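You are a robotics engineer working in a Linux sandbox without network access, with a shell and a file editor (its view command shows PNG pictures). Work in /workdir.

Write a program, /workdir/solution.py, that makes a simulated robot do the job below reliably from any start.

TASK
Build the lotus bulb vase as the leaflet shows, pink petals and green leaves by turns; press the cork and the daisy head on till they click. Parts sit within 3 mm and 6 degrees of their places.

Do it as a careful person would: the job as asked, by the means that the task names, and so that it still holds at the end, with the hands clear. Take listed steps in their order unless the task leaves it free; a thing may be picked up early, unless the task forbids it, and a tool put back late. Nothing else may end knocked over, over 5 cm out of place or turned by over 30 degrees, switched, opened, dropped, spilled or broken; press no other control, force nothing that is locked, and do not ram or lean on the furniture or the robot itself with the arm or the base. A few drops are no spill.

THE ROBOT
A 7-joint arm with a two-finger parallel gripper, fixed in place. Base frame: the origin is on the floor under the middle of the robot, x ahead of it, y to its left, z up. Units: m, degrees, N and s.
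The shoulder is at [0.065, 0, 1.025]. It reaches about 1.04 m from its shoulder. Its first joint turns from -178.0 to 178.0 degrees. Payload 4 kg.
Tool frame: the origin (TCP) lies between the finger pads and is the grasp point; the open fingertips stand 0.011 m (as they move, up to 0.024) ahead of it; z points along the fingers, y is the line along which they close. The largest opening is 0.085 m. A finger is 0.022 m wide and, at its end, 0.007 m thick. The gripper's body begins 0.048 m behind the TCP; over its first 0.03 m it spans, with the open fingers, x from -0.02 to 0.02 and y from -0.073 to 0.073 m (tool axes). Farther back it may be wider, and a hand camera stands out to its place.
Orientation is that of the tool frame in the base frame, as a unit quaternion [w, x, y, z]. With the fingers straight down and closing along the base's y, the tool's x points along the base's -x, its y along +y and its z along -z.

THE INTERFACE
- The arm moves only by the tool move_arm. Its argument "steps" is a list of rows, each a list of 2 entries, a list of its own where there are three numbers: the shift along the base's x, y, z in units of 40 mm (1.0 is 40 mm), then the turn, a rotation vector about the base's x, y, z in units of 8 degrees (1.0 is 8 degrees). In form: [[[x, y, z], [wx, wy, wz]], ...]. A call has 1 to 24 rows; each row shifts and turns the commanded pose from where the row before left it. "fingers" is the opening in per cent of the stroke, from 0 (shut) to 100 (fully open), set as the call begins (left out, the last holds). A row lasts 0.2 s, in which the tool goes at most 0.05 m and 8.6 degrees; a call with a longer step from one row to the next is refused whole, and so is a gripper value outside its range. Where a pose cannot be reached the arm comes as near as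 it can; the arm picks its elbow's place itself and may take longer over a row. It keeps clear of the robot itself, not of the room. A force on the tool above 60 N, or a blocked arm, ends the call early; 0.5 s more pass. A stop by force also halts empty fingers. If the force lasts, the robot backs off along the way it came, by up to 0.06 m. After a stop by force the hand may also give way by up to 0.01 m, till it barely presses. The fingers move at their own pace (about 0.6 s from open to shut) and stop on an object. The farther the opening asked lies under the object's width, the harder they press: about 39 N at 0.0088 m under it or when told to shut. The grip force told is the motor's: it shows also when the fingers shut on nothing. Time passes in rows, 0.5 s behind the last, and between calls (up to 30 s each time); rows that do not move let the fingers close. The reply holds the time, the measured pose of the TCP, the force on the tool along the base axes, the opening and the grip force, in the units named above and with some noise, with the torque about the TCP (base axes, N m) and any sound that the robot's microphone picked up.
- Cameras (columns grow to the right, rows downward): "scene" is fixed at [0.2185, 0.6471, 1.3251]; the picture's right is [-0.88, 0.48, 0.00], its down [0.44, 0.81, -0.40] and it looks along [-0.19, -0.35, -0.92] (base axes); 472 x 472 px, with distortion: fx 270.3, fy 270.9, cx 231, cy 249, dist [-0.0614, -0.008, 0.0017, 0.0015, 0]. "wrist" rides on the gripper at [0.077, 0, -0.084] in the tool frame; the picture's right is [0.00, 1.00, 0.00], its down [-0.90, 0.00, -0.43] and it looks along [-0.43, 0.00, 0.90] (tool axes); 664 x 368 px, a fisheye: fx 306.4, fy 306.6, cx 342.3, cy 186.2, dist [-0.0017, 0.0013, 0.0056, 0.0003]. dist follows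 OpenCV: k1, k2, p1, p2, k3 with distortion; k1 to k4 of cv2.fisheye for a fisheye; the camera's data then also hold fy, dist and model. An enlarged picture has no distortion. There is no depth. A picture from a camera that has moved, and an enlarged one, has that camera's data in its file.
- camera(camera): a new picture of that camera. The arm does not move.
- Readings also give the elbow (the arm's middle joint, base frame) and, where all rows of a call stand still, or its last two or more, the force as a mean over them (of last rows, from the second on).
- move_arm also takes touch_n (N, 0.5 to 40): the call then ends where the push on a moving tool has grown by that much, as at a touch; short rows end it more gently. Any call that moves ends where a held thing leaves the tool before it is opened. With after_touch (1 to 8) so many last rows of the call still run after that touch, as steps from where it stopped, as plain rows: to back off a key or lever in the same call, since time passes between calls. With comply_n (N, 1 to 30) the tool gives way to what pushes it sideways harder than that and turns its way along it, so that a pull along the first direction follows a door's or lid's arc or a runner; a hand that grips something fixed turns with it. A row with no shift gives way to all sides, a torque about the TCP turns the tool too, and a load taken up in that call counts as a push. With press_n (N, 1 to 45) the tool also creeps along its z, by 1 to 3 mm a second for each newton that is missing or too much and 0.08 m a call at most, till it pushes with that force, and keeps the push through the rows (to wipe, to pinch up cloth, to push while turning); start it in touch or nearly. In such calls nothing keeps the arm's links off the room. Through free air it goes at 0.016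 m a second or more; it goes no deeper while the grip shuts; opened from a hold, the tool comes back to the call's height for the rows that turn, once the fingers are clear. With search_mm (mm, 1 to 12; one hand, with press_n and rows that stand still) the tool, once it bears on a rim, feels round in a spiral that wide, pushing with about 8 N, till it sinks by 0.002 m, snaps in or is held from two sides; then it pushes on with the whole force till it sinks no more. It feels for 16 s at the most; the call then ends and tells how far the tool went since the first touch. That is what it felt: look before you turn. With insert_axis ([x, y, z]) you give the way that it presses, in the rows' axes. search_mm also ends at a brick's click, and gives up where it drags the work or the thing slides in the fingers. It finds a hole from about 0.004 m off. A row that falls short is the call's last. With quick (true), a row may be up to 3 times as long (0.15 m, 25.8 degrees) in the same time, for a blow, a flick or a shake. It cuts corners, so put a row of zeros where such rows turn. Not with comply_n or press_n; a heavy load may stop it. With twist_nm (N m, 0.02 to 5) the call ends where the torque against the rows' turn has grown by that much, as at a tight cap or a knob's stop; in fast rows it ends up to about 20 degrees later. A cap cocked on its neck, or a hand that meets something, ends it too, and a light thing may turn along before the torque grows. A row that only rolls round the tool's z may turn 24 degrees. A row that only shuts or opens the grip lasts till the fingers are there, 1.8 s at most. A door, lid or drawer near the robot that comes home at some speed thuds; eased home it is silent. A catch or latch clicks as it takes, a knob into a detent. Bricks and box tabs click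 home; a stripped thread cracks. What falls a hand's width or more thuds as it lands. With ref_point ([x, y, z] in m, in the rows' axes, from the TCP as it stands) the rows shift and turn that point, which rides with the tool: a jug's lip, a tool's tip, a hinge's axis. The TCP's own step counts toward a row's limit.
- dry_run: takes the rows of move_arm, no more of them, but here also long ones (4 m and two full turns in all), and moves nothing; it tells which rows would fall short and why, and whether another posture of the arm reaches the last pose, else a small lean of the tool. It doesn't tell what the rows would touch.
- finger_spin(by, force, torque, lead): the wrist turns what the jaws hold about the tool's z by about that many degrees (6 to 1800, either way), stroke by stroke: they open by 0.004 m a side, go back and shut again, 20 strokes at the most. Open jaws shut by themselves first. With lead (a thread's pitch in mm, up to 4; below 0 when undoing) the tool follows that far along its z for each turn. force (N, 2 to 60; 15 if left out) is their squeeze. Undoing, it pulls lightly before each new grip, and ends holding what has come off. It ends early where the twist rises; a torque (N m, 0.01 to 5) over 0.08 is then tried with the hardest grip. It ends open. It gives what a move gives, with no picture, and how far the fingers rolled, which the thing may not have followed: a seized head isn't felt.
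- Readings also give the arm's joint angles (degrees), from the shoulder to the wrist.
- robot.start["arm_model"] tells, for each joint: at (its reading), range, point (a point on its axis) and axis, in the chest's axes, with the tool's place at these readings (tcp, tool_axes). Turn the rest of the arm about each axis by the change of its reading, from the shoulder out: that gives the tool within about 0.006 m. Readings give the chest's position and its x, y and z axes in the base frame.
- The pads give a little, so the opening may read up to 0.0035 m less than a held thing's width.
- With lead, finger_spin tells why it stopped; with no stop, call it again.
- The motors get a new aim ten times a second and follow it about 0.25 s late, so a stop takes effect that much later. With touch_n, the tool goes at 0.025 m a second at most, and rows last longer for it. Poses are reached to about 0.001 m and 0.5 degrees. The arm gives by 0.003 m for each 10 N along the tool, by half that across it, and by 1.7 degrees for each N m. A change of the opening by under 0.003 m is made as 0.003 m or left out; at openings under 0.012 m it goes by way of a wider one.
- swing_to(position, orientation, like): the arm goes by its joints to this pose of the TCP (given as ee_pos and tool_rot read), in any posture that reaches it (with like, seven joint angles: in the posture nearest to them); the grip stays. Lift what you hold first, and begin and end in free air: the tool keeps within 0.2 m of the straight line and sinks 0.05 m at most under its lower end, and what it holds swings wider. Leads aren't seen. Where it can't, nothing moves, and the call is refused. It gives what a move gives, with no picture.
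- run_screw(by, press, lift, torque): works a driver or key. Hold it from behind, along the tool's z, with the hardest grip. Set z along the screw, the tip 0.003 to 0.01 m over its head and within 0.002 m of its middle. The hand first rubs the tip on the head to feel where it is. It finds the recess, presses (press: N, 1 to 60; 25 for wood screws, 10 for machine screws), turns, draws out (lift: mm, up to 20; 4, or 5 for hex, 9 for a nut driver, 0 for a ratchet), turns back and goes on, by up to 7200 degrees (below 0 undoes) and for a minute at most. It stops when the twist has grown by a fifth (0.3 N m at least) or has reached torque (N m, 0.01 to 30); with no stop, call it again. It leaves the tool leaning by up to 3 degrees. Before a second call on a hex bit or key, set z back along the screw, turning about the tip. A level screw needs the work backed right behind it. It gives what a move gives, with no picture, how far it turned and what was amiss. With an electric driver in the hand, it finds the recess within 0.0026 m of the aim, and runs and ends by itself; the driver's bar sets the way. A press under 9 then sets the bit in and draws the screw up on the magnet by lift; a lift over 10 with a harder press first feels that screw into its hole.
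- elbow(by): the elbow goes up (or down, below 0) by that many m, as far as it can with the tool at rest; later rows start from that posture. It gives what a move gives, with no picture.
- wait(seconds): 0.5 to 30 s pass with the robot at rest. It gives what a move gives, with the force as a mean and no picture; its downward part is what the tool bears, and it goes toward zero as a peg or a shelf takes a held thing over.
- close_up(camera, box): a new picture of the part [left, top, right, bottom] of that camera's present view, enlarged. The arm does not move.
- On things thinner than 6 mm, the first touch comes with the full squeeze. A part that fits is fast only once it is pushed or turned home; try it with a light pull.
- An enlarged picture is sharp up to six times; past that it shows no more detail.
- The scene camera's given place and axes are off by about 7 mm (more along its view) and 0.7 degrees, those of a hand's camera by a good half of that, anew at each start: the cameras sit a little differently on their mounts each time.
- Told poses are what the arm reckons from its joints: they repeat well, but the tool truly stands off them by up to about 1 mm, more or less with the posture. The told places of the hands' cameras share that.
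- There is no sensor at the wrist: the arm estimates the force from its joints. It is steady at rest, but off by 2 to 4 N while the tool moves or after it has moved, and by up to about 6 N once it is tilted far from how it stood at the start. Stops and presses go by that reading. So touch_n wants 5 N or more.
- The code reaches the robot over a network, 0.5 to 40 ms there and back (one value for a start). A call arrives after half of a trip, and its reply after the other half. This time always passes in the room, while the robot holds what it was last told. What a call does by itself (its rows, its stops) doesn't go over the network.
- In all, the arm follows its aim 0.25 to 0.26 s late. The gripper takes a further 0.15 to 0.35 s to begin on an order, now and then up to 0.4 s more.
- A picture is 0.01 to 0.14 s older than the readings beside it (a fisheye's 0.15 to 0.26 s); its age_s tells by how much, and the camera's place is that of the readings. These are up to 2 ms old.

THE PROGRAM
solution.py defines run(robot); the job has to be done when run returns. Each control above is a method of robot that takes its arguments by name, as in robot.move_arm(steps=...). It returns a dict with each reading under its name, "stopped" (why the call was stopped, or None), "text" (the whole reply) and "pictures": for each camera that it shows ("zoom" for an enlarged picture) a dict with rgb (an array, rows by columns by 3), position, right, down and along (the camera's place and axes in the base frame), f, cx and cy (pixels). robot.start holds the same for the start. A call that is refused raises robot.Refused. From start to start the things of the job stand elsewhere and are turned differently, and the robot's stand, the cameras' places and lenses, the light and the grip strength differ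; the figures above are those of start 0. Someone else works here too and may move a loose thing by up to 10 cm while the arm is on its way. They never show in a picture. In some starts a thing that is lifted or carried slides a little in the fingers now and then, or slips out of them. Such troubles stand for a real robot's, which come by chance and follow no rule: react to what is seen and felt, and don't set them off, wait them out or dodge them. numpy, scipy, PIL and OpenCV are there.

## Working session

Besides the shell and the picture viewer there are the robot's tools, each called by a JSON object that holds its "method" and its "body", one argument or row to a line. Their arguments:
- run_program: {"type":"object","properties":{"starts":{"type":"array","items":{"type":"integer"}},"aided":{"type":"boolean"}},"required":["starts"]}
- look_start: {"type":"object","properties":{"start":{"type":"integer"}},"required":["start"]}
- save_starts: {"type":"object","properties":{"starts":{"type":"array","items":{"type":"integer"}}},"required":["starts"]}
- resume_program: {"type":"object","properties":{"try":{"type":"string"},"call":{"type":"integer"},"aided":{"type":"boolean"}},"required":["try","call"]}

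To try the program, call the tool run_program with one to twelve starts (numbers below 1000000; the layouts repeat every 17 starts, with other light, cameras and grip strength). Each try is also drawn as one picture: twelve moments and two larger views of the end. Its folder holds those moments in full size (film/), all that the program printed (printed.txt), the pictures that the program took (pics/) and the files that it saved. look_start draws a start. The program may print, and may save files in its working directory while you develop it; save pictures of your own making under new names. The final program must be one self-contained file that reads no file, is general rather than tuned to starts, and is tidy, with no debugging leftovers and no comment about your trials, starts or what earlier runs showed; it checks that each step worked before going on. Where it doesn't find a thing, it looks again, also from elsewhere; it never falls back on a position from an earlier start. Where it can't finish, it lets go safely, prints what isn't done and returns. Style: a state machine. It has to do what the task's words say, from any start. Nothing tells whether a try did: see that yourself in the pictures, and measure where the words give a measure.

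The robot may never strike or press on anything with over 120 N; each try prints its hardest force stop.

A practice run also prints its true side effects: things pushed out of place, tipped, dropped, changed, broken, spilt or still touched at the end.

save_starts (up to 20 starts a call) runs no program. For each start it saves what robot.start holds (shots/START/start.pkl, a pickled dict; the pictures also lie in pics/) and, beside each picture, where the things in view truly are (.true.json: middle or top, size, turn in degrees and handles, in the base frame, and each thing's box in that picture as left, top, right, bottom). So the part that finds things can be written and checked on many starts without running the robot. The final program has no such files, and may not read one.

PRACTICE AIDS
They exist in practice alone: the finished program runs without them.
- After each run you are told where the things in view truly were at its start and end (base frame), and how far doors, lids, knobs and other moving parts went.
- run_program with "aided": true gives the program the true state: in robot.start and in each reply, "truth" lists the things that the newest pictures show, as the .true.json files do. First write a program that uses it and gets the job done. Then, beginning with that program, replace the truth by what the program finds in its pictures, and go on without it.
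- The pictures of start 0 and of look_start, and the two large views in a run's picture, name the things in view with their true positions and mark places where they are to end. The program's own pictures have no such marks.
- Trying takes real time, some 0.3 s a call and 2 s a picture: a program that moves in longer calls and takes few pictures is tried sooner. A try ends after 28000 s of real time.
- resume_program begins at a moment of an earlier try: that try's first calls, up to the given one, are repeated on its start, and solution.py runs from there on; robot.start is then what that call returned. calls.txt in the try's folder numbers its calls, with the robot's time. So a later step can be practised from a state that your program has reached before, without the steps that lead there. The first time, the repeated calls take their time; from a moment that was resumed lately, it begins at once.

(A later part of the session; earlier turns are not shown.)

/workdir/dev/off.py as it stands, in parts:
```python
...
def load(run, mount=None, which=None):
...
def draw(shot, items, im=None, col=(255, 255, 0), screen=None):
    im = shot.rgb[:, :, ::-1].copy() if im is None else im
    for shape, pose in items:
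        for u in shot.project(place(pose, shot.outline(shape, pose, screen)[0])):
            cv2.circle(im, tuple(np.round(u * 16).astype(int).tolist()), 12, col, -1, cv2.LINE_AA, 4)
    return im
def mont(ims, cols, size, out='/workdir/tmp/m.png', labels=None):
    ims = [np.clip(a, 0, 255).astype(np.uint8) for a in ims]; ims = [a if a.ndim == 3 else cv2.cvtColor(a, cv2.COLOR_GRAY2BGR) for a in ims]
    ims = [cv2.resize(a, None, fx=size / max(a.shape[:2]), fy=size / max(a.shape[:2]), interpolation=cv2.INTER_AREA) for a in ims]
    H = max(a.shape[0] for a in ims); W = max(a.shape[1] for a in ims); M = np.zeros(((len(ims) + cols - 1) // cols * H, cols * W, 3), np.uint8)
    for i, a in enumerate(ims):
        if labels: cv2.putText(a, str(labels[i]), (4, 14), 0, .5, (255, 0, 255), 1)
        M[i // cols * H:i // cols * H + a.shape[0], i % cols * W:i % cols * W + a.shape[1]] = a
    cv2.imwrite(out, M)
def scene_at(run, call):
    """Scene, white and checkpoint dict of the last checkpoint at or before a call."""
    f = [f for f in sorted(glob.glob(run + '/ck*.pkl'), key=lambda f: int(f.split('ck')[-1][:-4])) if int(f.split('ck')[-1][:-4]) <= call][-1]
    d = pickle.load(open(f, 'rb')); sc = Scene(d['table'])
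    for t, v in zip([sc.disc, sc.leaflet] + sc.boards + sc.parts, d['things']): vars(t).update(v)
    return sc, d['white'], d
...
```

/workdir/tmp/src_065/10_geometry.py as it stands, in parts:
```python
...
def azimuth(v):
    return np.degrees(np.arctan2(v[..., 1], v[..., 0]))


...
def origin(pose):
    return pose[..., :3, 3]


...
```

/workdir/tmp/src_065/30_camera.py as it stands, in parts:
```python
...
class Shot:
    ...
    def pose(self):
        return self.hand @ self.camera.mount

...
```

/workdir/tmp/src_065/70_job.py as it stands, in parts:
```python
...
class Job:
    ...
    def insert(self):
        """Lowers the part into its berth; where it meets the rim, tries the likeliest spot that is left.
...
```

```bash
cd /workdir && awk '/^DRAG/||f{f=1} f' runs/065_start125/log.txt | head -90 | cut -c1-260; sed -n '298,352p' runs/065_start125/calls.txt | cut -c1-140
```

```text
DRAG petal #281 cpu 69
     #282 3 {'fingers': 0.0} z932.1 F [-1.7, -0.5, -0.6] w0.0 37.3 |  | 
     #284 14 {'touch_n': 5} z800.8 F [-0.6, 1.6, 0.8] w0.0 36.2 | stopped in row 13: the force on the tool changed by as much as was asked | 
     #286 9 {'touch_n': 12} z800.4 F [1.8, 1.4, 5.5] w0.0 36.7 |  | 
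STAND_BACK petal #287 cpu 71
LOCATE petal #290 cpu 71
   study petal True 1.00/0.82 [507.7 121.6 772.3] axis az 41 tilt 89.6 x tilt 116.1 sunk 0.4 from [506. 117. 773.] shots [61, 62, 63] cpu 72
CHOOSE petal #300 cpu 72
APPROACH petal #300 cpu 72
RECOVER petal #300 cpu 73 there is no way to move the petal
DRAG petal #300 cpu 73
     #301 3 {'fingers': 0.0} z925.3 F [-0.9, -0.9, 1.0] w0.0 36.7 |  | 
     #303 14 {'touch_n': 5} z800.6 F [0.7, 0.7, 0.2] w0.0 37.1 | stopped in row 14: the force on the tool changed by as much as was asked | 
     #305 17 {'touch_n': 12} z796.8 F [-0.5, 0.0, -1.1] w0.0 36.6 |  | 
STAND_BACK petal #306 cpu 75
LOCATE petal #309 cpu 75
   study petal True 1.03/0.78 [505.8 120.6 772.7] axis az 43 tilt 84.3 x tilt 90.9 sunk 0.6 from [472.  85. 772.] shots [64, 65, 66] cpu 79
   study petal True 1.01/0.77 [505.7 120.7 772.7] axis az 43 tilt 84.3 x tilt 90.7 sunk 0.7 from [506. 121. 773.] shots [67, 68, 69] cpu 83
CHOOSE petal #328 cpu 83
APPROACH petal #328 cpu 83
   plan w18 cost 3.80 lean 19->25 roll 18->-39 final ('trimmings board', None) [ -0.  -27.5  28.2] pitch 65 open 24 cpu 84
   confirm petal True 1.01/0.83 [505.6 120.6 772.7] tilt 84.2 moved [-0. -0.  0.] shot 70
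GRASP petal #334 cpu 84
     #336 5 {'touch_n': 7} z801.0 F [-0.6, -0.4, 0.1] w24.0 0.0 |  | 
     #337 2 {'touch_n': 7} z798.5 F [-0.4, -0.3, 0.5] w24.0 0.1 |  | 
     #339 3 {'fingers': 10.588235294117649} z794.4 F [-2.0, 0.1, 7.7] w18.1 39.9 |  | 
CARRY petal #340 cpu 84
   measure petal 0.97/0.90 [-1.81  2.34  0.49] mm [ 6.2  3.3 -0.4] deg shot 72 of 1 off axis [44]
RECOVER petal #347 cpu 86 the trimmings board is not where it was
   short 0.29
BACK_OUT petal #347 cpu 86
   plan w18 cost 0.00 lean -1->19 roll 84->84 final ('trimmings board', None) [ 0.  23.9 25.7] pitch 71 open 18 cpu 87
CARRY petal #348 cpu 87
     #349 24 {} z839.3 F [0.0, 0.4, -0.2] w8.1 0.0 | stopped in row 10: the held thing left the tool | 
RECOVER petal #349 cpu 87 the hand did not get where it should (stopped in row 10: the held thing left the tool; the commanded pose is now the measured one)
   short 70.65
STAND_BACK petal #349 cpu 87
LOCATE petal #352 cpu 87
   study petal True 0.88/0.75 [572.7 131.7 774.8] axis az -20 tilt 94.4 x tilt 90.6 sunk 2.7 from [568. 122. 781.] shots [74, 75, 76] cpu 92
CHOOSE petal #362 cpu 92
APPROACH petal #362 cpu 92
   plan w18 cost 0.00 lean 4->23 roll 94->128 final ('disc', 3) [ 0.   0.  58.1] pitch 0 open 32 cpu 92
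   confirm petal True 0.95/0.89 [316.1 393.2 811.3] tilt 3.7 moved [ 0.4  0.4 -0.1] shot 77
GRASP petal #366 cpu 93
     #368 5 {'touch_n': 7} z828.6 F [-0.1, 0.3, 0.3] w32.1 0.0 |  | 
     #369 2 {'touch_n': 7} z826.0 F [-0.1, 0.0, -0.5] w32.1 0.0 |  | 
     #370 3 {'fingers': 10.588235294117649} z826.0 F [0.0, 0.1, -0.4] w18.1 39.7 |  | 
CARRY petal #371 cpu 93
   measure petal 0.86/0.75 [-0.19 -1.16  0.01] mm [-0.6  0.3  0.2] deg shot 79 of 1 off axis [36]
   disc 1.00 [0.31 0.17 0.17] mm [-0.  0. -0.] deg shot 80
INSERT petal #377 cpu 94
     #378 9 {'touch_n': 9} z835.4 F [-1.3, -0.4, -0.3] w18.1 39.3 |  | 
       at [-0.1  0.7 15.4] aim [-0.   0.4]
     #379 9 {'touch_n': 9} z835.7 F [-0.2, 0.0, -0.5] w18.1 39.2 |  | 
       at [-0.   1.  15.6] aim [-0.   0.4]
     #380 9 {'touch_n': 9} z835.9 F [0.4, 0.4, -0.4] w18.1 38.8 |  | 
       at [-0.1  0.6 15.9] aim [-0.   0.4]
     #381 19 {'touch_n': 5} z821.0 F [0.2, 0.1, 0.6] w18.1 38.5 | stopped in row 19: the force on the tool changed by as much as was asked | 
       at [-0.2 -0.3  0.1] aim [-0.   0.4]
RELEASE petal #381 cpu 94
   short 0.12
CHECK petal #384 cpu 94
   disc 0.99 [0.07 0.15 0.24] mm [-0. -0.  0.] deg shot 81
   measure petal 0.96/0.63 [ 0.11 -0.43 -0.9 ] mm [ 5.2  0.3 -0.8] deg shot 83 of 2 off axis [29, 57]
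   off [ 0.11 -0.48 -0.87] mm [ 2.2  0.3 -0.8] deg
CHOOSE petal #390 cpu 95
APPROACH petal #390 cpu 95
   plan w18 cost 0.00 lean 4->23 roll 92->56 final ('disc', 1) [ 0.   0.  58.1] pitch 0 open 32 cpu 96
   confirm petal True 0.95/0.94 [361.8 458.8 811.3] tilt 3.7 moved [ 0.4  0.3 -0.1] shot 84
GRASP petal #394 cpu 96
     #396 5 {'touch_n': 7} z828.6 F [-1.3, 0.6, -0.1] w31.6 0.0 |  | 
     #397 2 {'touch_n': 7} z826.6 F [-1.3, 0.2, 0.0] w31.6 0.0 |  | 
     #398 3 {'fingers': 10.588235294117649} z826.5 F [-1.4, 0.3, 0.1] w18.1 33.6 |  | 
CARRY petal #399 cpu 96
   measure petal 0.78/0.76 [-0.21 -1.48  0.19] mm [-1.5  0.4  0.1] deg shot 86 of 1 off axis [36]
   disc 0.84 [-0.34  0.03 -0.41] mm [ 0.  -0.   0.1] deg shot 87
INSERT petal #405 cpu 98
     #406 9 {'touch_n': 9} z836.4 F [-1.0, 0.2, 0.7] w18.1 32.9 |  | 
       at [-0.2 -0.8 16.1] aim [ 0.  -0.4]
     #407 8 {'touch_n': 9} z836.5 F [0.6, 0.0, 0.5] w18.1 33.2 |  | 
       at [-1.2 -0.1 16.5] aim [ 0.  -0.4]
     #408 8 {'touch_n': 9} z836.1 F [-0.2, -0.6, 0.7] w18.1 33.1 |  | 
       at [-0.   0.1 16.4] aim [ 0.  -0.4]
     #409 8 {'touch_n': 9} z835.8 F [-0.4, -0.1, -0.2] w18.1 33.0 |  | 
       at [-0.5  0.3 16. ] aim [ 0.  -0.4]
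     #410 8 {'touch_n': 9} z835.9 F [-0.7, -0.7, -0.9] w18.1 33.3 |  | 
       at [-1.  -0.5 15.8] aim [ 0.  -0.4]
     #411 8 {'touch_n': 9} z836.0 F [-0.7, -0.8, -0.3] w18.1 33.3 |  | 
       at [ 0.1  0.  16.1] aim [ 0.  -0.4]
     #412 8 {'touch_n': 9} z836.3 F [-0.5, -0.7, -0.1] w18.1 33.1 |  | 
298 532.5 s move_arm
299 533.6 s wait
300 533.6 s close_up
301 538.5 s move_arm
302 542.6 s move_arm
303 546.0 s move_arm
304 546.9 s move_arm
305 550.8 s move_arm
306 552.1 s move_arm
307 553.6 s move_arm
308 555.1 s move_arm
309 556.6 s move_arm
310 559.5 s move_arm
311 560.5 s wait
312 560.5 s close_up
313 565.1 s move_arm
314 566.1 s wait
315 566.1 s close_up
316 568.6 s move_arm
317 569.6 s wait
318 569.6 s close_up
319 574.8 s move_arm
320 575.8 s wait
321 575.8 s close_up
322 581.0 s move_arm
323 582.0 s wait
324 582.0 s close_up
325 587.6 s move_arm
326 591.1 s move_arm
327 592.1 s wait
328 592.1 s close_up
329 597.8 s move_arm
330 603.3 s move_arm
331 606.2 s move_arm
332 607.2 s elbow
333 608.2 s wait
334 608.3 s close_up
335 609.7 s move_arm
336 611.2 s move_arm
337 612.1 s move_arm
338 613.6 s move_arm
339 615.2 s move_arm
340 617.1 s move_arm
341 621.7 s move_arm
342 622.7 s elbow
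343 623.8 s move_arm
344 623.8 s close_up
345 625.0 s move_arm
346 625.0 s close_up
347 625.9 s close_up
348 627.5 s move_arm
349 631.4 s move_arm
350 632.9 s move_arm
351 634.4 s move_arm
352 636.1 s move_arm
```

```bash
cd /workdir && cat src/55_finder.py; grep -n "class Board" -A48 src/40_shapes.py
```

```text
# ------------------------------------------------------------------------------------ finding

Sighting = namedtuple("Sighting", "merit pose")


def likeness(rgb, white, colour):
    """From 0 to 1, how well each pixel lies in a colour's ranges."""
    red, green, blue = np.moveaxis(np.log((rgb + 6) / (white + 6)), -1, 0)
    margins = [np.minimum(value - low, high - value) / softness
               for value, (low, high), softness in zip((red - green, green - blue, green), colour, (0.04, 0.06, 0.2))]
    return np.clip(0.5 + np.min(margins, 0), 0, 1).astype(np.float32)


class Map:
    """Pictures laid out on a level plane, seen from above; rows run along the base's y."""

    def __init__(self, shots, middle, half, step):
        self.step = step
        offsets = np.arange(-half, half, step)
        self.points = middle + np.stack([*np.meshgrid(offsets, offsets), np.zeros((len(offsets),) * 2)], -1)
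        weights, total = 1e-6, 0.0
        for shot in shots:
            pixels = shot.project(self.points)
            weight = shot.sample(pixels, shot.unhidden()) * (0.3 / length(self.points - shot.eye)) ** 6
            weights, total = weights + weight, total + weight[..., None] * shot.sample(pixels)
        self.seen = (weights > 2e-6).astype(np.float32)
        self.rgb = (total / weights[..., None]).astype(np.float32)

    def stencil(self, half):
        offsets = np.arange(-int(half / self.step), int(half / self.step) + 1) * self.step
        return np.stack([*np.meshgrid(offsets, offsets), np.zeros((len(offsets),) * 2)], -1)

    @staticmethod
    def mean(image, weights):
        return cv2.filter2D(image, -1, (weights / np.abs(weights).sum()).astype(np.float32), borderType=cv2.BORDER_CONSTANT)

    def best_stamp(self, image, patches, yaws, allowed=1.0):
        """Where a set of rectangles (x0, x1, y0, y1, sign) matches an image best."""
        signed, best = (2 * image - 1) * self.seen, Sighting(-np.inf, None)
        stencil = self.stencil(np.abs(patches)[:, :4].max() * 1.45)
        for yaw in yaws:
            x, y, _ = np.moveaxis(stencil @ turn(UP, yaw), -1, 0)
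            inside = [(x > x0) & (x < x1) & (y > y0) & (y < y1) for x0, x1, y0, y1, _ in patches]
            merit = allowed * self.mean(signed, sum(patch[4] * mask / mask.sum() for patch, mask in zip(patches, inside)))
            if merit.max() > best.merit:
                best = Sighting(merit.max(), yawed(yaw, self.points.reshape(-1, 3)[merit.argmax()]))
        return best


def spot_disc(shot, middle, half, heights):
    """The place that looks most like eight dark slots on an even face."""
    best = Sighting(0.0, None)
    for height in heights:
        above = Map([shot], np.r_[middle[:2], height], half, 2 * MM)
        dark, stencil = darkness(above.rgb), above.stencil(Disc.RADIUS)
        off = np.abs(length(stencil) - Disc.SLOT_RADIUS)
        ring, face = np.exp(-0.5 * (off / (1.5 * MM)) ** 2), (off > 6 * MM) & (off < 20 * MM)
        wave = [above.mean(dark, ring * part(np.radians(8 * azimuth(stencil)))) for part in (np.cos, np.sin)]
        rough = np.sqrt(np.maximum(above.mean(dark ** 2, face) - above.mean(dark, face) ** 2, 0))
        merit = np.hypot(*wave) / (rough + 0.1) * (above.mean(above.seen, face) > 0.9)
        at = np.unravel_index(merit.argmax(), merit.shape)
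        if merit[at] > best.merit:
            best = Sighting(merit[at], yawed(np.degrees(np.arctan2(wave[1][at], wave[0][at])) / 8, above.points[at]))
    return best


def spot_rim(shots, pose, half):
    """The circle of the disc's size near a pose that has the most edges along it, whatever stands inside it."""
    maps, edges = [Map([shot], origin(pose), half, MM) for shot in shots], 0.0
    for above in maps:
        down, right = np.gradient(cv2.GaussianBlur(darkness(above.rgb), (0, 0), 1.0))
        edges += (right + 1j * down) ** 2 / (right ** 2 + down ** 2 + 0.02 ** 2) * cv2.erode(above.seen, np.ones((9, 9)))
    stencil = maps[0].stencil(Disc.RADIUS + 3 * MM)
    ring = np.exp(-0.5 * ((length(stencil) - Disc.RADIUS) / MM) ** 2 + 2j * np.radians(azimuth(stencil)))
    merit = (Map.mean(edges.real, ring.real) + Map.mean(edges.imag, ring.imag)) / len(maps)
    return Sighting(merit.max(), frame(pose[:3, :3], maps[0].points.reshape(-1, 3)[merit.argmax()]))


def refit(shape, pose, shots, steps, turns, slack, reaches, screen=None):
    """The best fit of a level thing that may be off a pose by one of these steps (mm) or turns."""
    best = Sighting(0.0, pose)
    guesses = [shifted(pose, [x * MM, y * MM, 0]) for x, y in sorted(product(steps, repeat=2), key=length)]
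    for guess in guesses + [pose @ yawed(angle) for angle in turns]:
        found, support = fit(shape, guess, shots, slack, screen=screen, reaches=reaches)
        best = Sighting(support, found) if support > best.merit + 0.05 else best
        if best.merit > 0.8:
            break
    return best


def refit_board(board, shots, screen=None):
    return refit(board.shape, board.pose, shots, (-8, 0, 8), (), (5, 5, 0.1, 0.01, 0.01, 2), (6, 4, 2, 1), screen)


def spot_boards(shots, scene, white):
    above = Map(shots, origin(scene.disc.pose) + (Board.THICKNESS * MM - Disc.THICKNESS) * UP, 0.6, 4 * MM)
    wood, allowed = likeness(above.rgb, white, PALE_WOOD), 1.0
    patches = [(-0.12, 0.12, -0.12, 0.12, 4), (-0.15, -0.13, -0.12, 0.12, -1), (0.13, 0.15, -0.12, 0.12, -1),
               (-0.12, 0.12, -0.15, -0.13, -1), (-0.12, 0.12, 0.13, 0.15, -1)]
    found = []
    for _ in scene.boards:
        rough = above.best_stamp(wood, patches, range(0, 90, 3), allowed).pose
        allowed = allowed * (length(above.points - origin(rough)) > 0.22)
        guesses = [shifted(rough @ yawed(yaw), -Board.THICKNESS * MM * UP) for yaw in range(0, 360, 90)]
        found.append([max((fit(board.shape, guess, shots, (8, 8, 0.1, 0.01, 0.01, 3), reaches=(12, 8, 4, 2, 1))[::-1]
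                           for guess in guesses), key=first) for board in scene.boards])
    straight, crossed = (found[0][0], found[1][1]), (found[1][0], found[0][1])
    return [Sighting(*result) for result in max(straight, crossed, key=lambda pair: pair[0][0] + pair[1][0])]


def spot_leaflet(shots, scene, white, shoulder):
    """The leaflet stands behind the disc and faces the robot."""
    middle = origin(scene.disc.pose) - Disc.THICKNESS * UP
    above = Map(shots, middle, 0.6, 4 * MM)
    away, half = azimuth(middle - shoulder), Leaflet.WIDTH / 2
    patches = [(-half, half, 0, 0.03, 3), (-half, half, -0.02, 0, -3),
               (-half - 0.03, -half, -0.01, 0.015, -1), (half, half + 0.03, -0.01, 0.015, -1)]
    rough = above.best_stamp(likeness(above.rgb, white, WHITE), patches, away - 90 + np.arange(-45, 46, 2.5),
                             (above.points - middle) @ heading(away) > 0)
    pose, support = fit(scene.leaflet.shape, rough.pose, shots, (10, 10, 0.1, 0.01, 0.01, 2), reaches=(12, 8, 4, 2, 1))
    return Sighting(rough.merit, pose)


class Sketch:
    """A shot reduced to what the search for parts needs: colours, and the directions of its edges."""
    PIXELS_PER_METRE = 2000

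    def __init__(self, shot, scene, white, middle=None):
        self.shot, self.scene = shot, scene
        self.scale = shot.scale(shot.at_height(shot.size / 2, scene.table + 0.025) if middle is None else middle)
        self.shrink = min(1.0, self.PIXELS_PER_METRE / self.scale)
        self.rgb = cv2.resize(shot.image, None, fx=self.shrink, fy=self.shrink, interpolation=cv2.INTER_AREA)
        dx, dy = (cv2.Sobel(np.log(self.rgb + 25), -1, *order) / 8 for order in ((1, 0), (0, 1)))
        tensor = np.stack([(dx * dx - dy * dy).sum(2), (2 * dx * dy).sum(2), (dx * dx + dy * dy).sum(2)], -1)
        self.grain = cv2.GaussianBlur(tensor[..., :2] / (tensor[..., 2:] + 0.002), (0, 0), 1.3)
        self.colour = lru_cache(None)(lambda colour: likeness(self.rgb, white, colour))

    def read(self, image, pixels):
        return self.shot.sample((pixels + 0.5) * self.shrink - 0.5, image)

    def seeds(self, shape):
        """Pixels round which the shape's first colour gathers, as a ring or as a patch."""
        inner, outer, share = shape.patch
        distance = length(np.moveaxis(np.mgrid[-75:76, -75:76], 0, -1)) / (self.shrink * self.scale * MM)
        colour = self.colour(shape.marks[0][0])
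        gathered = Map.mean(colour, (distance >= inner) * (distance < outer) * (1 - 0.5 * (distance / outer) ** 2))
        if inner:
            gathered -= Map.mean(colour, distance < 0.5 * inner)
        spacing = int(2 * max(outer, 12) * MM * self.shrink * self.scale)
        peaks = np.argwhere((gathered == ndimage.maximum_filter(gathered, spacing)) & (gathered > share))
        peaks = peaks[np.argsort(-gathered[tuple(peaks.T)])][:10]
        return (peaks[:, ::-1] + 0.5) / self.shrink - 0.5

    def merits(self, shape, pose, floor, shifts=np.zeros((1, 2)), screen=None):
        """How well the shape's outline and colours match the picture, for each shift of it in pixels."""
        shot = self.shot
        eye = place(inverse(pose), shot.eye)
        points, tangents, _ = shape.outline(eye)
        points, tangents = place(pose, points), tangents @ pose[:3, :3].T
        some = np.nonzero(points[:, 2] > floor - MM)[0][::1 + len(points) // 80 * (len(shifts) > 1)]
        pixels = shot.project(points[some])
        shown = shot.sample(pixels, shot.unhidden())
        if screen is not None:
            shown = shown * ~screen(points[some], shot.eye)
        tx, ty = unit(shot.project(points[some] + 1e-4 * tangents[some]) - pixels).T
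        expected = np.stack([ty * ty - tx * tx, -2 * tx * ty], 1) * shown[:, None]
        edges = np.einsum("spk,pk->s", self.read(self.grain, pixels + shifts[:, None]), expected)
        colours = np.mean([self.read(self.colour(colour), shot.project(place(pose, marks)) + shifts[:, None]).mean(1)
                           for colour, marks in shape.marks_from(eye)], 0)
        return edges / max(shown.sum(), (0.85 if screen is None else 0.25) * len(shown), 1) + 0.3 * colours

    def posed(self, shape, rotation, pixel, floor, sunk):
        """The shape resting at this level, with the middle of its first marks behind a pixel."""
        balls = place_balls(frame(rotation), shape.balls)
        middle = rotation @ shape.marks[0][1].mean(0)
        height = floor - sunk * MM - (balls[:, 2] - balls[:, 3]).min() + middle[2]
        return frame(rotation, self.shot.at_height(pixel, height) - middle)

    def scan(self, shape, rest, pixel, yaws, reach):
        """The best merit, yaw and pixel for one way of resting."""
        tilt, twist, sunk = rest
        floor = self.scene.table + (Board.HOLDER if sunk else Board.THICKNESS) * MM
        spread = np.arange(-reach, reach + 0.1, 1.2) * MM * self.scale
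        shifts, results = np.stack(np.meshgrid(spread, spread), -1).reshape(-1, 2), []
        for yaw in yaws:
            pose = self.posed(shape, resting(yaw, tilt, twist), pixel, floor, sunk)
            merits = self.merits(shape.above(sunk), pose, floor, shifts)
            results.append((merits.max(), yaw, pixel + shifts[merits.argmax()], rest))
        return max(results, key=first)

    def recognise(self, shape, pixel, screen):
        """The resting pose near a seed that explains the picture best."""
        square = azimuth(self.scene.boards[0].pose[:3, 0]) + np.array([0, 180])
        scans = [self.scan(shape, rest, pixel, square if rest[2] else np.arange(0, 360, 12) if rest[0] % 180 else shape.spins, 12)
                 for rest in shape.rests]
        sightings = [Sighting(0.0, None)]
        for merit, yaw, at, rest in scans:
            if merit < max(max(scans, key=first)[0] - 0.2, 0.3):
                continue
            _, yaw, at, (tilt, twist, sunk) = self.scan(shape, rest, at, [yaw] if rest[2] else yaw + np.arange(-9, 10, 3), 3.6)
            rotation = resting(yaw, tilt, twist)
            balls = place_balls(self.posed(shape, rotation, at, self.scene.table, 0), shape.balls)
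            low = balls[balls[:, 2] - balls[:, 3] < self.scene.table + 4 * MM, :3]
            for floor in np.unique(self.scene.floor(low[:, None] + core(8, 0)).round(4)):
                if sunk and floor < self.scene.table + 16 * MM:
                    continue
                guess, lean = self.posed(shape, rotation, at, floor, sunk), 2.0 if sunk else 0.7
                about = level(guess) if sunk else frame(origin=place(guess, shape.marks[0][1].mean(0)))
                pose, _ = fit(shape.above(sunk), guess, [self.shot], (3, 3, 0.4, lean, lean, 8), about, screen, (3, 2, 1, 0.5))
                sightings.append(Sighting(self.merits(shape.above(sunk), pose, floor)[0], pose))
        return max(sightings, key=first)

    def sightings(self, part, near=None, within=0.03):
        """Things in the picture that look like this part and are not some other known thing."""
        shot, scene = self.shot, self.scene
        screen, found = scene.screen(part), []
        for pixel in self.seeds(part.shape):
            ray = shot.ray(pixel)
            path = shot.eye + ray * np.linspace(0, (scene.table - shot.eye[2]) / min(ray[2], -0.2), 200)[:, None]
            if (near is None or length(path - near).min() < within) and not scene.claims(path, part):
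                found.append(self.recognise(part.shape, pixel, screen))
        return [sighting for sighting in found if sighting.pose is not None]


def stick_poses(sketches, part, middle):
    """Poses along the long axis of the space in which all pictures show a stick's colour."""
    scene, colour = sketches[0].scene, part.shape.marks[0][0]
    points = np.r_[middle[:2], scene.table] + 2.5 * MM * np.moveaxis(np.mgrid[-32:32, -32:32, :48], 0, -1)
    filled = np.mean([sketch.read(sketch.colour(colour), sketch.shot.project(points)) for sketch in sketches], 0) > 0.75
    filled &= points[..., 2] > scene.floor(points) - 2 * MM
    for other in scene.known([part]):
        if other.shape in (part.shape, BULB):
            balls = other.balls()
            filled[filled] = (length(points[filled][:, None] - balls[:, :3]) - balls[:, 3]).min(1) > 6 * MM
    lumps = ndimage.label(filled, np.ones((3, 3, 3)))[0]
    if filled.sum() < 20:
        return []
    lump = points[lumps == np.bincount(lumps[filled]).argmax()]
    way, poses = np.linalg.eigh(np.cov(lump.T, bias=True))[1][:, -1], []
    for axis, roll, slide in product((way, -way), (0, 45, 90, 135), (0, -7 * MM, 7 * MM)):
        rotation = resting(azimuth(axis), between(axis, UP), roll)
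        poses.append(frame(rotation, lump.mean(0) + slide * axis - rotation @ part.shape.marks[0][1].mean(0)))
    return poses


def tumbled_poses(sketches, part, middle):
    """The poses near a point, turned any way at all, that agree best with all pictures."""
    shape, floor, found = part.shape, sketches[0].scene.table, []
    steps = 1.5 * MM * np.array(list(product(range(-6, 7), repeat=3)))
    shifts = [sketch.shot.project(middle + steps) - sketch.shot.project(middle) for sketch in sketches]
    for tilt, twist in product(shape.tilts, shape.spins[::3]):
        for yaw in np.linspace(0, 360, 1 + int(23 * np.sin(np.radians(tilt))), endpoint=False):
            rotation = resting(yaw, tilt, twist)
            pose = frame(rotation, middle - shape.middle(frame(rotation)))
            merits = sum(sketch.merits(shape, pose, floor, shift) for sketch, shift in zip(sketches, shifts))
            found.append(Sighting(merits.max(), shifted(pose, steps[merits.argmax()])))
    return [pose for _, pose in sorted(found, key=first, reverse=True)[:10]]
274:class Board(Shape):
275-    """A board with its holders, each given as x and y of its middle, its sizes along them, and its top."""
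276-    SIZE, THICKNESS, HOLDER, SLOT_DEPTH = (240, 260), 8, 19, 10
277-
278-    def __init__(self, holders, slots=()):
279-        slabs = [np.array([(x + i * a / 2, y + j * b / 2, top) for i, j in ((-1, -1), (1, -1), (1, 1), (-1, 1))]) * MM
280-                 for x, y, a, b, top in [(0, 0, *self.SIZE, self.THICKNESS)] + holders]
281-        self.solids = [prism(slab) for slab in slabs]
282-        self.edges = joined([piece for slab in slabs for piece in polygon(slab, 4 * MM)])
283-        self.mouths = [yawed(90, MM * np.array(slot)) for slot in slots]
284-
285-    def outline(self, eye):
286-        return self.edges
287-
288-
289-class Leaflet(Shape):
290-    """The leaflet's A-frame; its origin is the middle of the printed face's lower edge, and y points behind."""
291-    WIDTH, DEPTH, HEIGHT, MARGIN = 0.42, 0.193, 0.265, 0.008
292-
293-    def __init__(self):
294-        foot, ridge = np.array([self.WIDTH / 2, 0, 0]), np.array([0, self.DEPTH / 2, self.HEIGHT])
295-        front, back = unit(np.cross(foot, ridge)), unit(np.cross(foot, ridge)) * [1, -1, 1]
296-        planes = np.array([[*front, 0], [*back, -back @ ridge], [1, 0, 0, -foot[0]], [-1, 0, 0, -foot[0]], [*UP, -ridge[2]]])
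297-        self.solids = [planes - [0, 0, 0, self.MARGIN]]
298-        self.edges = joined([line(-foot, foot, -ridge, 5 * MM), line(foot, foot + ridge, foot, 3 * MM),
299-                             line(-foot, ridge - foot, -foot, 3 * MM)])
300-
301-    def outline(self, eye):
302-        return self.edges
303-
304-
305-PITCHES = np.arange(-170, 181, 10)
306-GLOBE = [(30 * np.cos(a), 41.5 + 30 * np.sin(a)) for a in np.radians(np.arange(-55, 41, 0.5))]
307-
308-BULB = Lathe([(11, 0), (12, 1.5), (12, 10), (17, 10), (17, 12), (15, 12), (15, 15.5)] + GLOBE +
309-             [(19, 69), (16.2, 76), (14.4, 83), (13.4, 88), (12.9, 91), (12.9, 108.4), (12.2, 110)],
310-             [(11, 0), (17, 10), (12.2, 110), (9.8, 110)], [(0, 0, 0), (0, 0, 10), (105, 0, 0)],
311-             [(SALMON, core(20, 32, 51)), (BLACK, core(5, 102))], (0, 31, 0.15))
312-BULB.allow(100, 26, [8], [-20, -10, 0, 10, 20])
313-BULB.allow(41.5, 60, [8, 13], PITCHES, cost=0.5)
314-
315-CORK = Lathe([(8, 0), (9.4, 2.5), (9.4, 10), (13.5, 10), (13.5, 20.8), (12.5, 22)],
316-             [(8, 0), (13.5, 10), (12.5, 22), (3.5, 22)], [(0, 0, 0), (67, 0, 0), (90, 0, 0), (180, 0, 0)],
317-             [(TAN, np.r_[core(6, 4), core(10, 13, 19)])], (0, 12, 0.4))
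318-CORK.allow(16, 27, [3, 4.5], PITCHES)
319-CORK.allow(15, 27, [3], [-150, -140, -130, -50, -40, 40, 50, 130, 140, 150], asides=(-6, 6))
320-
321-STEM = Lathe([(2, 0), (2, 33), (4, 33), (6.5, 36.8), (6.5, 47), (4, 50), (2, 50), (2, 67), (3, 67), (4.5, 70), (2, 70), (2, 78)],
322-             [(2, 0), (6.5, 47), (4.5, 70), (2, 78)], [(0, 0, 12), (83, 0, 0), (95, 0, 0)],
```

```bash
cd /workdir && ls runs/065_start125/pics | sed -n 55,80p; cat dev/off.py | head -60
```

```text
124_zoom.json
124_zoom.png
125_zoom.json
125_zoom.png
129_zoom.json
129_zoom.png
138_zoom.json
138_zoom.png
141_zoom.json
141_zoom.png
142_zoom.json
142_zoom.png
143_zoom.json
143_zoom.png
154_zoom.json
154_zoom.png
155_zoom.json
155_zoom.png
156_zoom.json
156_zoom.png
161_zoom.json
161_zoom.png
171_zoom.json
171_zoom.png
173_zoom.json
173_zoom.png
# offline helpers: load saved shots as Shot objects
import sys, glob, pickle, types, time
src = ''.join(open(f).read() for f in sorted(glob.glob('/workdir/src/*.py')))
open('/workdir/tmp/sol.py', 'w').write(src); sys.path.insert(0, '/workdir/tmp')
from sol import *
import sol
np.set_printoptions(precision=2, suppress=True, linewidth=200)
class FakeCam(Camera):
    def __init__(s, mount): s.mount = mount; s.lens = None
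def load(run, mount=None, which=None):
    cam = FakeCam(mount); shots = {}
    for f in sorted(glob.glob(run + '/shot*.pkl')):
        n = int(f[-7:-4])
        d = pickle.load(open(f, 'rb'))
        if d['lens']: cam.lens = d['lens']
        if which is not None and n not in which: continue
        s = Shot.__new__(Shot); s.rgb = cv2.imdecode(d['rgb'], 1); s.n = n
        s.camera = cam if mount is not None else FakeCam(d['mount']); s.camera.lens = cam.lens
        s.image = cv2.GaussianBlur(s.rgb.astype(np.float32), (0, 0), 0.9); s.size = np.array(s.rgb.shape[1::-1])
        for k in ('fisheye', 'focal', 'centre', 'hand', 'opening'): setattr(s, k, d[k])
        s.extra = d; s.mask = None; s.echoes = []; shots[n] = s
    return shots
def draw(shot, items, im=None, col=(255, 255, 0), screen=None):
    im = shot.rgb[:, :, ::-1].copy() if im is None else im
    for shape, pose in items:
        for u in shot.project(place(pose, shot.outline(shape, pose, screen)[0])):
            cv2.circle(im, tuple(np.round(u * 16).astype(int).tolist()), 12, col, -1, cv2.LINE_AA, 4)
    return im
def mont(ims, cols, size, out='/workdir/tmp/m.png', labels=None):
    ims = [np.clip(a, 0, 255).astype(np.uint8) for a in ims]; ims = [a if a.ndim == 3 else cv2.cvtColor(a, cv2.COLOR_GRAY2BGR) for a in ims]
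    ims = [cv2.resize(a, None, fx=size / max(a.shape[:2]), fy=size / max(a.shape[:2]), interpolation=cv2.INTER_AREA) for a in ims]
    H = max(a.shape[0] for a in ims); W = max(a.shape[1] for a in ims); M = np.zeros(((len(ims) + cols - 1) // cols * H, cols * W, 3), np.uint8)
    for i, a in enumerate(ims):
        if labels: cv2.putText(a, str(labels[i]), (4, 14), 0, .5, (255, 0, 255), 1)
        M[i // cols * H:i // cols * H + a.shape[0], i % cols * W:i % cols * W + a.shape[1]] = a
    cv2.imwrite(out, M)
def scene_at(run, call):
    """Scene, white and checkpoint dict of the last checkpoint at or before a call."""
    f = [f for f in sorted(glob.glob(run + '/ck*.pkl'), key=lambda f: int(f.split('ck')[-1][:-4])) if int(f.split('ck')[-1][:-4]) <= call][-1]
    d = pickle.load(open(f, 'rb')); sc = Scene(d['table'])
    for t, v in zip([sc.disc, sc.leaflet] + sc.boards + sc.parts, d['things']): vars(t).update(v)
    return sc, d['white'], d
class _R: pass
def job_at(run, call):
    """A Job without a robot, in the state of a checkpoint."""
    r = _R(); r.start = pickle.load(open('/workdir/shots/0/start.pkl', 'rb')); job = Job(r)
    sc, white, d = scene_at(run, call)
    for t, v in zip([job.scene.disc, job.scene.leaflet] + job.scene.boards + job.scene.parts, d['things']): vars(t).update(v)
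    job.scene.table = d['table']; job.camera.mount = d['mount']; job.lookout.white = white; job.arm.shoulder = d['shoulder']; job.arm.links = d['links']
    job.arm.aim = job.arm.pose = d['aim']; job.arm.joints[6] = job.arm.posture(d['aim'])[4]
    for i, s in d['seated'].items(): job.seated[job.scene.parts[i]] = next(b for b in job.free_seats(job.scene.parts[i].name) if b.seat == s)
    return job
```

```bash
cd /workdir && cat > tmp/a.py <<'E'
import sys; sys.path.insert(0,'dev')
from off import *
run='runs/065_start125'
sc,white,d=scene_at(run,328)
S=load(run,d['mount'],which=[57,61,64,67,69,70,71,72,73,74,75,76])
b=sc.boards[1]
ims=[draw(s,[(b.shape,b.pose)]) for s in S.values()]
mont(ims,4,400,labels=list(S))
print(origin(b.pose), azimuth(b.pose[:3,0]))
E
python3 tmp/a.py
```

```text
[0.6  0.12 0.76] -46.506938282202135
```

View /workdir/tmp/m.png

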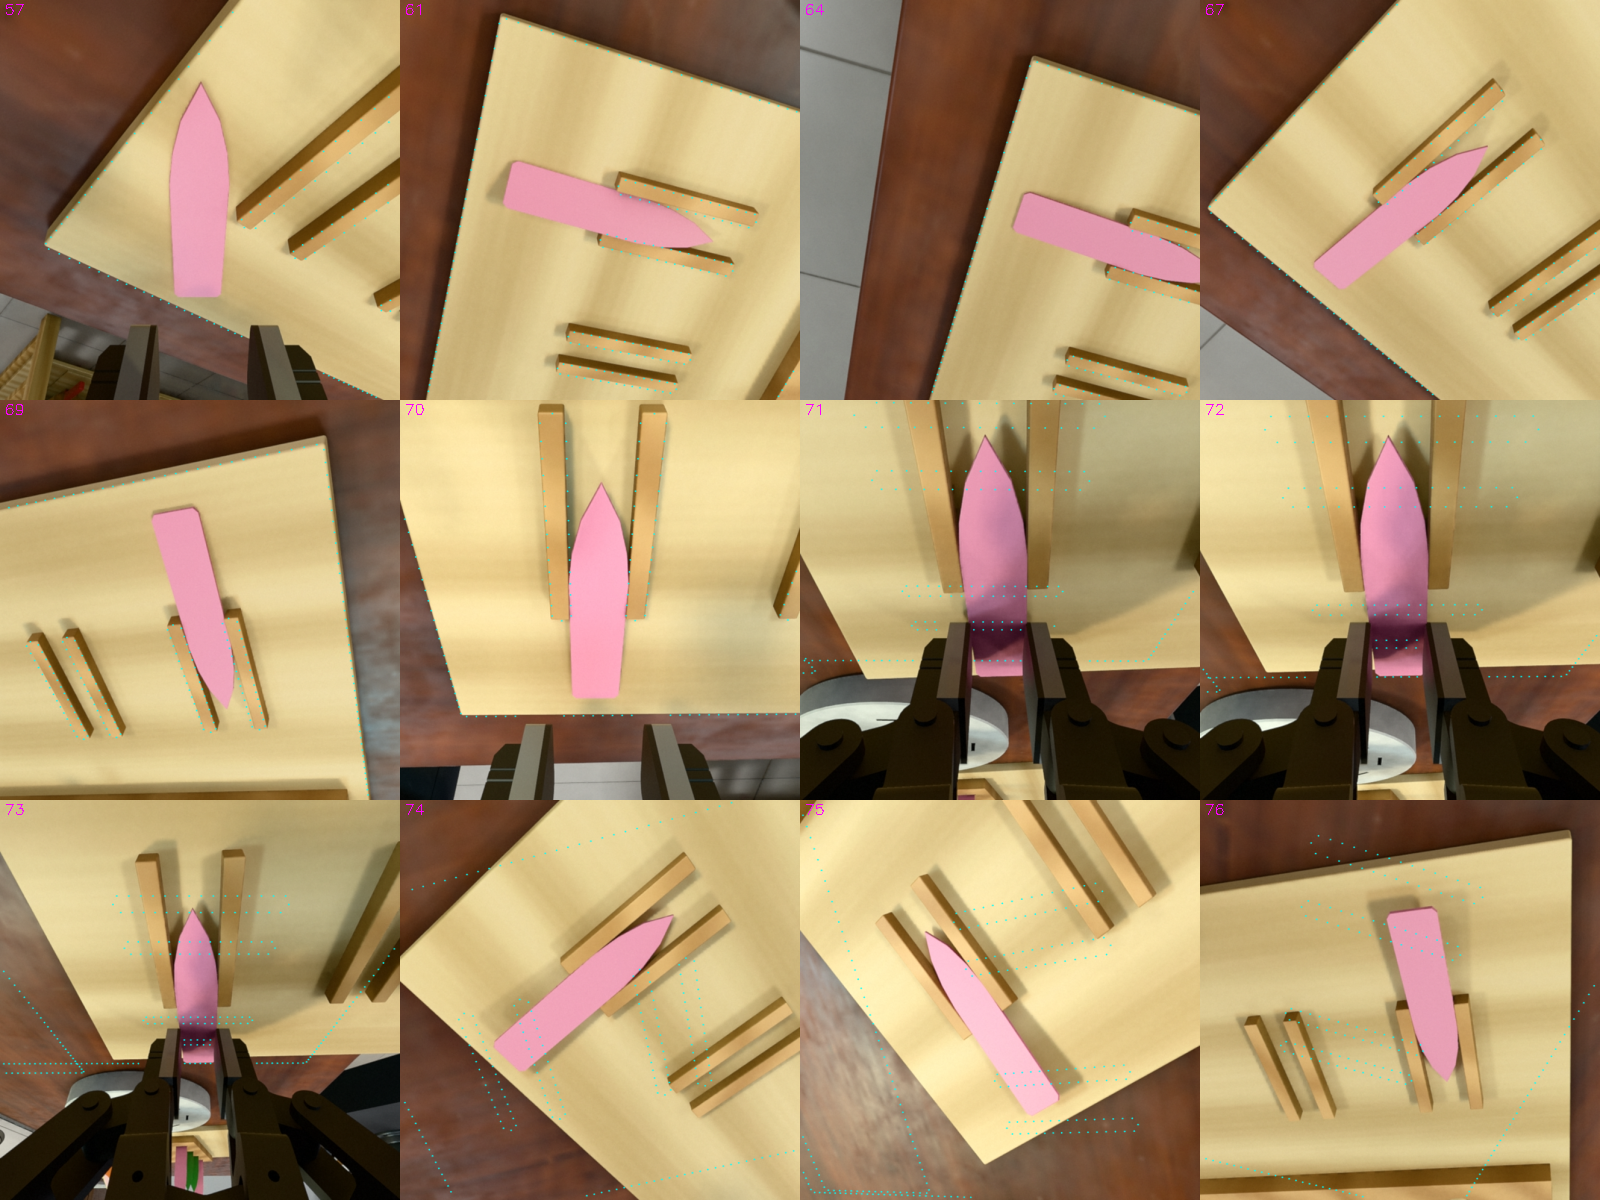

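```bash
cd /workdir; sed -n 1,273p src/40_shapes.py | grep -n "class Stick" ; sed -n '/^class Stick/,/^class Disc/p' src/40_shapes.py; sed -n '322,346p' src/40_shapes.py; sed -n '/^class Shape/,/^class Lathe/p' src/40_shapes.py
```

```text
208:class Stick(Shape):
class Stick(Shape):
    """A petal or leaf: x across its width, y through its thickness, z from its foot to its tip."""
    turns = np.array([0, 180])
    rests, patch = [(0, 90, 10), (2.7, 90, 10), (90, 90, 0)], (0, 16, 0.08)

    def __init__(self, size, tint, colour, sunk=0):
        self.tint = tint
        self.above = lru_cache(None)(lambda sunk: Stick(size, tint, colour, sunk))
        self.marks = [(colour, MM * np.array(list(product((-5, 0, 5), [0], np.linspace(16, size - 14, 6)))))]
        side = ([(9, sunk)] if sunk else [(7.4, 0), (9, 1.6)]) + [(9, size - 32), (7.8, size - 21), (5.5, size - 10.5), (0, size)]
        self.corners = np.array([(x, 0, z) for x, z in side + [(-x, z) for x, z in side[-2::-1]]]) * [0.99, 1, 1] * MM
        widths, heights = zip(*side)
        self.balls = np.array([(share * (np.interp(z, heights, widths) - 1), 0, z, 1)
                               for z in np.linspace(1, size - 2, size // 5) for share in (-1, 0, 1)]) * MM

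    def outline(self, eye):
        front = np.array([0, np.sign(eye[1]) * MM, 0])
        pieces = []
        for a, b in zip(self.corners, np.roll(self.corners, -1, 0)):
            outward = unit(np.cross([0, 1, 0], b - a))
            face = -front if outward @ (eye - a) > 0 else front
            pieces.append(line(a + face, b + face, outward, 0.6 * MM if a[2] == b[2] else 1.5 * MM))
        return joined(pieces)

    def allow_corners(self, *heights):
        """Adds the grips for a stick that lies on one face, with a corner of the fingertips reaching past the other.

        Where there is no room under the stick, the corners are pressed on the floor, which holds less well.
        """
        deep = [(slant, 5, 1.0) for slant in (-60, -50, -40, -30, -15, 15, 30, 45)]
        shallow = [(-40, -1, 7.0), (-25, -1, 3.0), (-12, -1, 3.5), (12, -1, 3.5), (25, -1, 3.0), (40, -1, 7.0)]
        for height, (slant, depth, cost), sign in product(heights, deep + shallow, (-1, 1)):
            rotation = turn(UP, 90) @ turn([0, 1, 0], sign * (90 + slant)) @ hand_turn(0)
            down = np.array([0, -sign * MM, 0])
            hand = hand_at(rotation, height * MM * UP + depth * down, fingertip(18 * MM), np.sign(sign * slant) * 11 * MM)
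            self.add_grip(hand, 18, cost + abs(height - heights[0]) / 20, 7 * down @ rotation * (depth < 0))


class Slots(Shape):
    """Slots for sticks; each mouth is a pose with its x axis along the slot."""
    tint = staticmethod(darkness)

    def __init__(self, mouths):
        self.mouths, pieces = mouths, []
        for mouth, sign in product(mouths, (-1, 1)):
            beside, out = MM * mouth[:3, :2].T
            side, end = origin(mouth) + sign * 1.32 * out, origin(mouth) + sign * 9.33 * beside
            pieces.append(line(side - 8.5 * beside, side + 8.5 * beside, sign * unit(out), 1.5 * MM))
            pieces.append(line(end - 0.6 * out, end + 0.6 * out, sign * unit(beside), 0.39 * MM))
        self.edges = joined(pieces)

    def outline(self, eye):
        return self.edges


class Disc(Slots):
             [(2, 0), (6.5, 47), (4.5, 70), (2, 78)], [(0, 0, 12), (83, 0, 0), (95, 0, 0)],
             [(STEM_GREEN, np.r_[core(4, 39, 45), core(0.5, 22, 62)])], (0, 8, 0.35))
STEM.tint = greenness
STEM.allow(42, 13, [3, 7], PITCHES, asides=(-6, 0, 6))

DAISY = Daisy()
DAISY.allow(15, 17, [3.2], [0])
DAISY.allow(15, 17, [2], [-10, 10], cost=0.2)
DAISY.allow(3, 14, [2, 4], PITCHES[np.abs(PITCHES) > 90], asides=(-7.5, 0, 7.5))

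LARGE_RING, SMALL_RING = Ring(23.5, 3.8, 15), Ring(18.5, 3.0, 14)
LARGE_RING.allow(0, 54.6, [3.0], [0])
SMALL_RING.allow(0, 43, [2.2, 4], [0])

PETAL, LEAF = Stick(88, pinkness, PINK), Stick(66, greenness, LEAF_GREEN)
PETAL.allow(40, 18, [6], np.arange(-30, 31, 5), side=90)
LEAF.allow(30, 18, [6], np.arange(-30, 31, 5), side=90)
LEAF.allow(30, 18, [4], np.arange(-20, 21, 5), asides=(-6, 6), side=90)
PETAL.allow_corners(44, 55, 28, 12)
LEAF.allow_corners(33, 22, 10)

DISC = Disc()
BRIDGE = np.array([-28.75, -45, 16]) * MM  # the middle of a stick that lies across the inner rails of the trimmings board
PETAL_BOARD = Board([(0, 0, 200, 130, 18)], product((-75, -25, 25, 75), (-40, 40), [18]))
TRIMMINGS_BOARD = Board([(0, 70, 220, 70, 20)] + [(x, -45, 6, 60, 15) for x in (-76.7, -53.3, -4.2, 14.2)])
class Shape:
    """What a thing looks like, what room it takes and how it may be held.

    `outline(eye)` gives the edge points seen from a place, their tangents, and directions out of the shape.
    `balls` and `solids` fill it, `turns` leave it the same to the fingers, and `rests` are the ways in which it
    may lie about: its tilt, its turn about its own axis, and how deep it stands in a holder.  From its `topples` it
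    falls into a rest.  `marks` are sets of points inside it with the colour that shows there; it is noticed by a
    `patch` of the first colour (inner radius, outer radius, and the least share of it that has this colour).
    """
    tint, marks, patch = None, (), None
    balls, solids = np.zeros((0, 4)), ()
    turns, spins, tilts = np.arange(360), [0], range(0, 181, 15)
    grips, rests, topples, mouths = (), (), (), ()

    def marks_from(self, eye):
        return self.marks

    def above(self, sunk):
        """The shape as it shows when it stands this deep in a holder."""
        return self

    def middle(self, pose):
        return place(pose, 0.5 * (self.balls[:, :3].min(0) + self.balls[:, :3].max(0)))

    def extent(self):
        return (length(self.balls[:, :3] - self.middle(frame())) + self.balls[:, 3]).max()

    def twin(self, pose, like):
        """Of the poses that differ from `pose` only by one of the shape's turns, the nearest to `like`."""
        twins = pose @ np.array([yawed(angle) for angle in self.turns])
        return twins[(twins[:, :3, :3] * like[:3, :3]).sum((1, 2)).argmax()]

    def allow(self, height, width, depths, pitches, asides=(0,), side=0, cost=0.0):
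        """Adds the grips across `width` at this height for which the hand clears the shape."""
        for depth, pitch, aside in product(depths, pitches, asides):
            rotation = turn(UP, side) @ turn([0, 1, 0], pitch) @ hand_turn(0)
            hand = hand_at(rotation, height * MM * UP, fingertip(width * MM) - depth * MM, aside * MM)
            gaps = box_gaps(place_balls(inverse(hand), self.balls), width * MM)
            if gaps[:, :2].min() > -0.6 * MM and gaps[:, 2:].min() > -0.1 * MM:
                awkward = min(abs(pitch) / 45, 1.6) ** 2 + 0.5 * (1 - depth / max(depths)) + abs(aside) / 10
                self.add_grip(hand, width, cost + awkward)

    def add_grip(self, hand, width, cost, sink=np.zeros(3)):
        """A grip costs more where the camera sees the held part end on, or square from the side."""
        view = between(origin(hand @ NOMINAL_MOUNT), UP)
        self.grips += (Grip(hand, width * MM, cost + np.interp(view, (0, 20, 55, 80), (2, 0, 0, 1.5)), sink),)


class Lathe(Shape):
```

```bash
cd /workdir && for r in runs/04[5-9]_* runs/05*_* runs/06*_*; do [ -f $r/log.txt ] && python3 story.py $(basename $r) 2>/dev/null | grep -E "^(petal|leaf) #[0-9]+: .*p(4[5-9]|[5-9][0-9]|1[0-9][0-9])/" | sed "s|^|$(basename $r) |" | cut -c1-130; done | grep -v 065_start125 | head -70
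```

```text
045_start67 leaf #422: p115/25>trimmings !433 SLIP; st 1.16/0.83 [382 283 760] t90 st 1.15/0.67 [382 283 760] t90
045_start67 leaf #456: p65/25>petal !467 fingers missed the leaf; st 1.12/0.64 [364 342 761] t89 st 1.13/0.78 [364 342 760] t90
045_start67 leaf #490: p65/25>petal !503 SLIP; st 1.06/0.83 [382 315 760] t90 st 1.05/0.93 [382 315 760] t90
045_start67 leaf #526: p102/12>trimmings p30/60>disc !584 does not sit as it should; st 0.94/0.56 [560 322 794] t25
057_start89 petal #237: p115/25>trimmings p30/60>disc
057_start89 leaf #451: p115/18>trimmings p30/60>disc !508 does not sit as it should; st 0.90/0.58 [417 412 796] t25
064_start102 leaf #595: p65/25>petal !608 fingers missed the leaf; st 0.97/0.84 [316 500 761] t90 st 1.14/0.65 [316 500 761 ] t90
064_start102 leaf #655: p102/12>trimmings p30/60>disc
```

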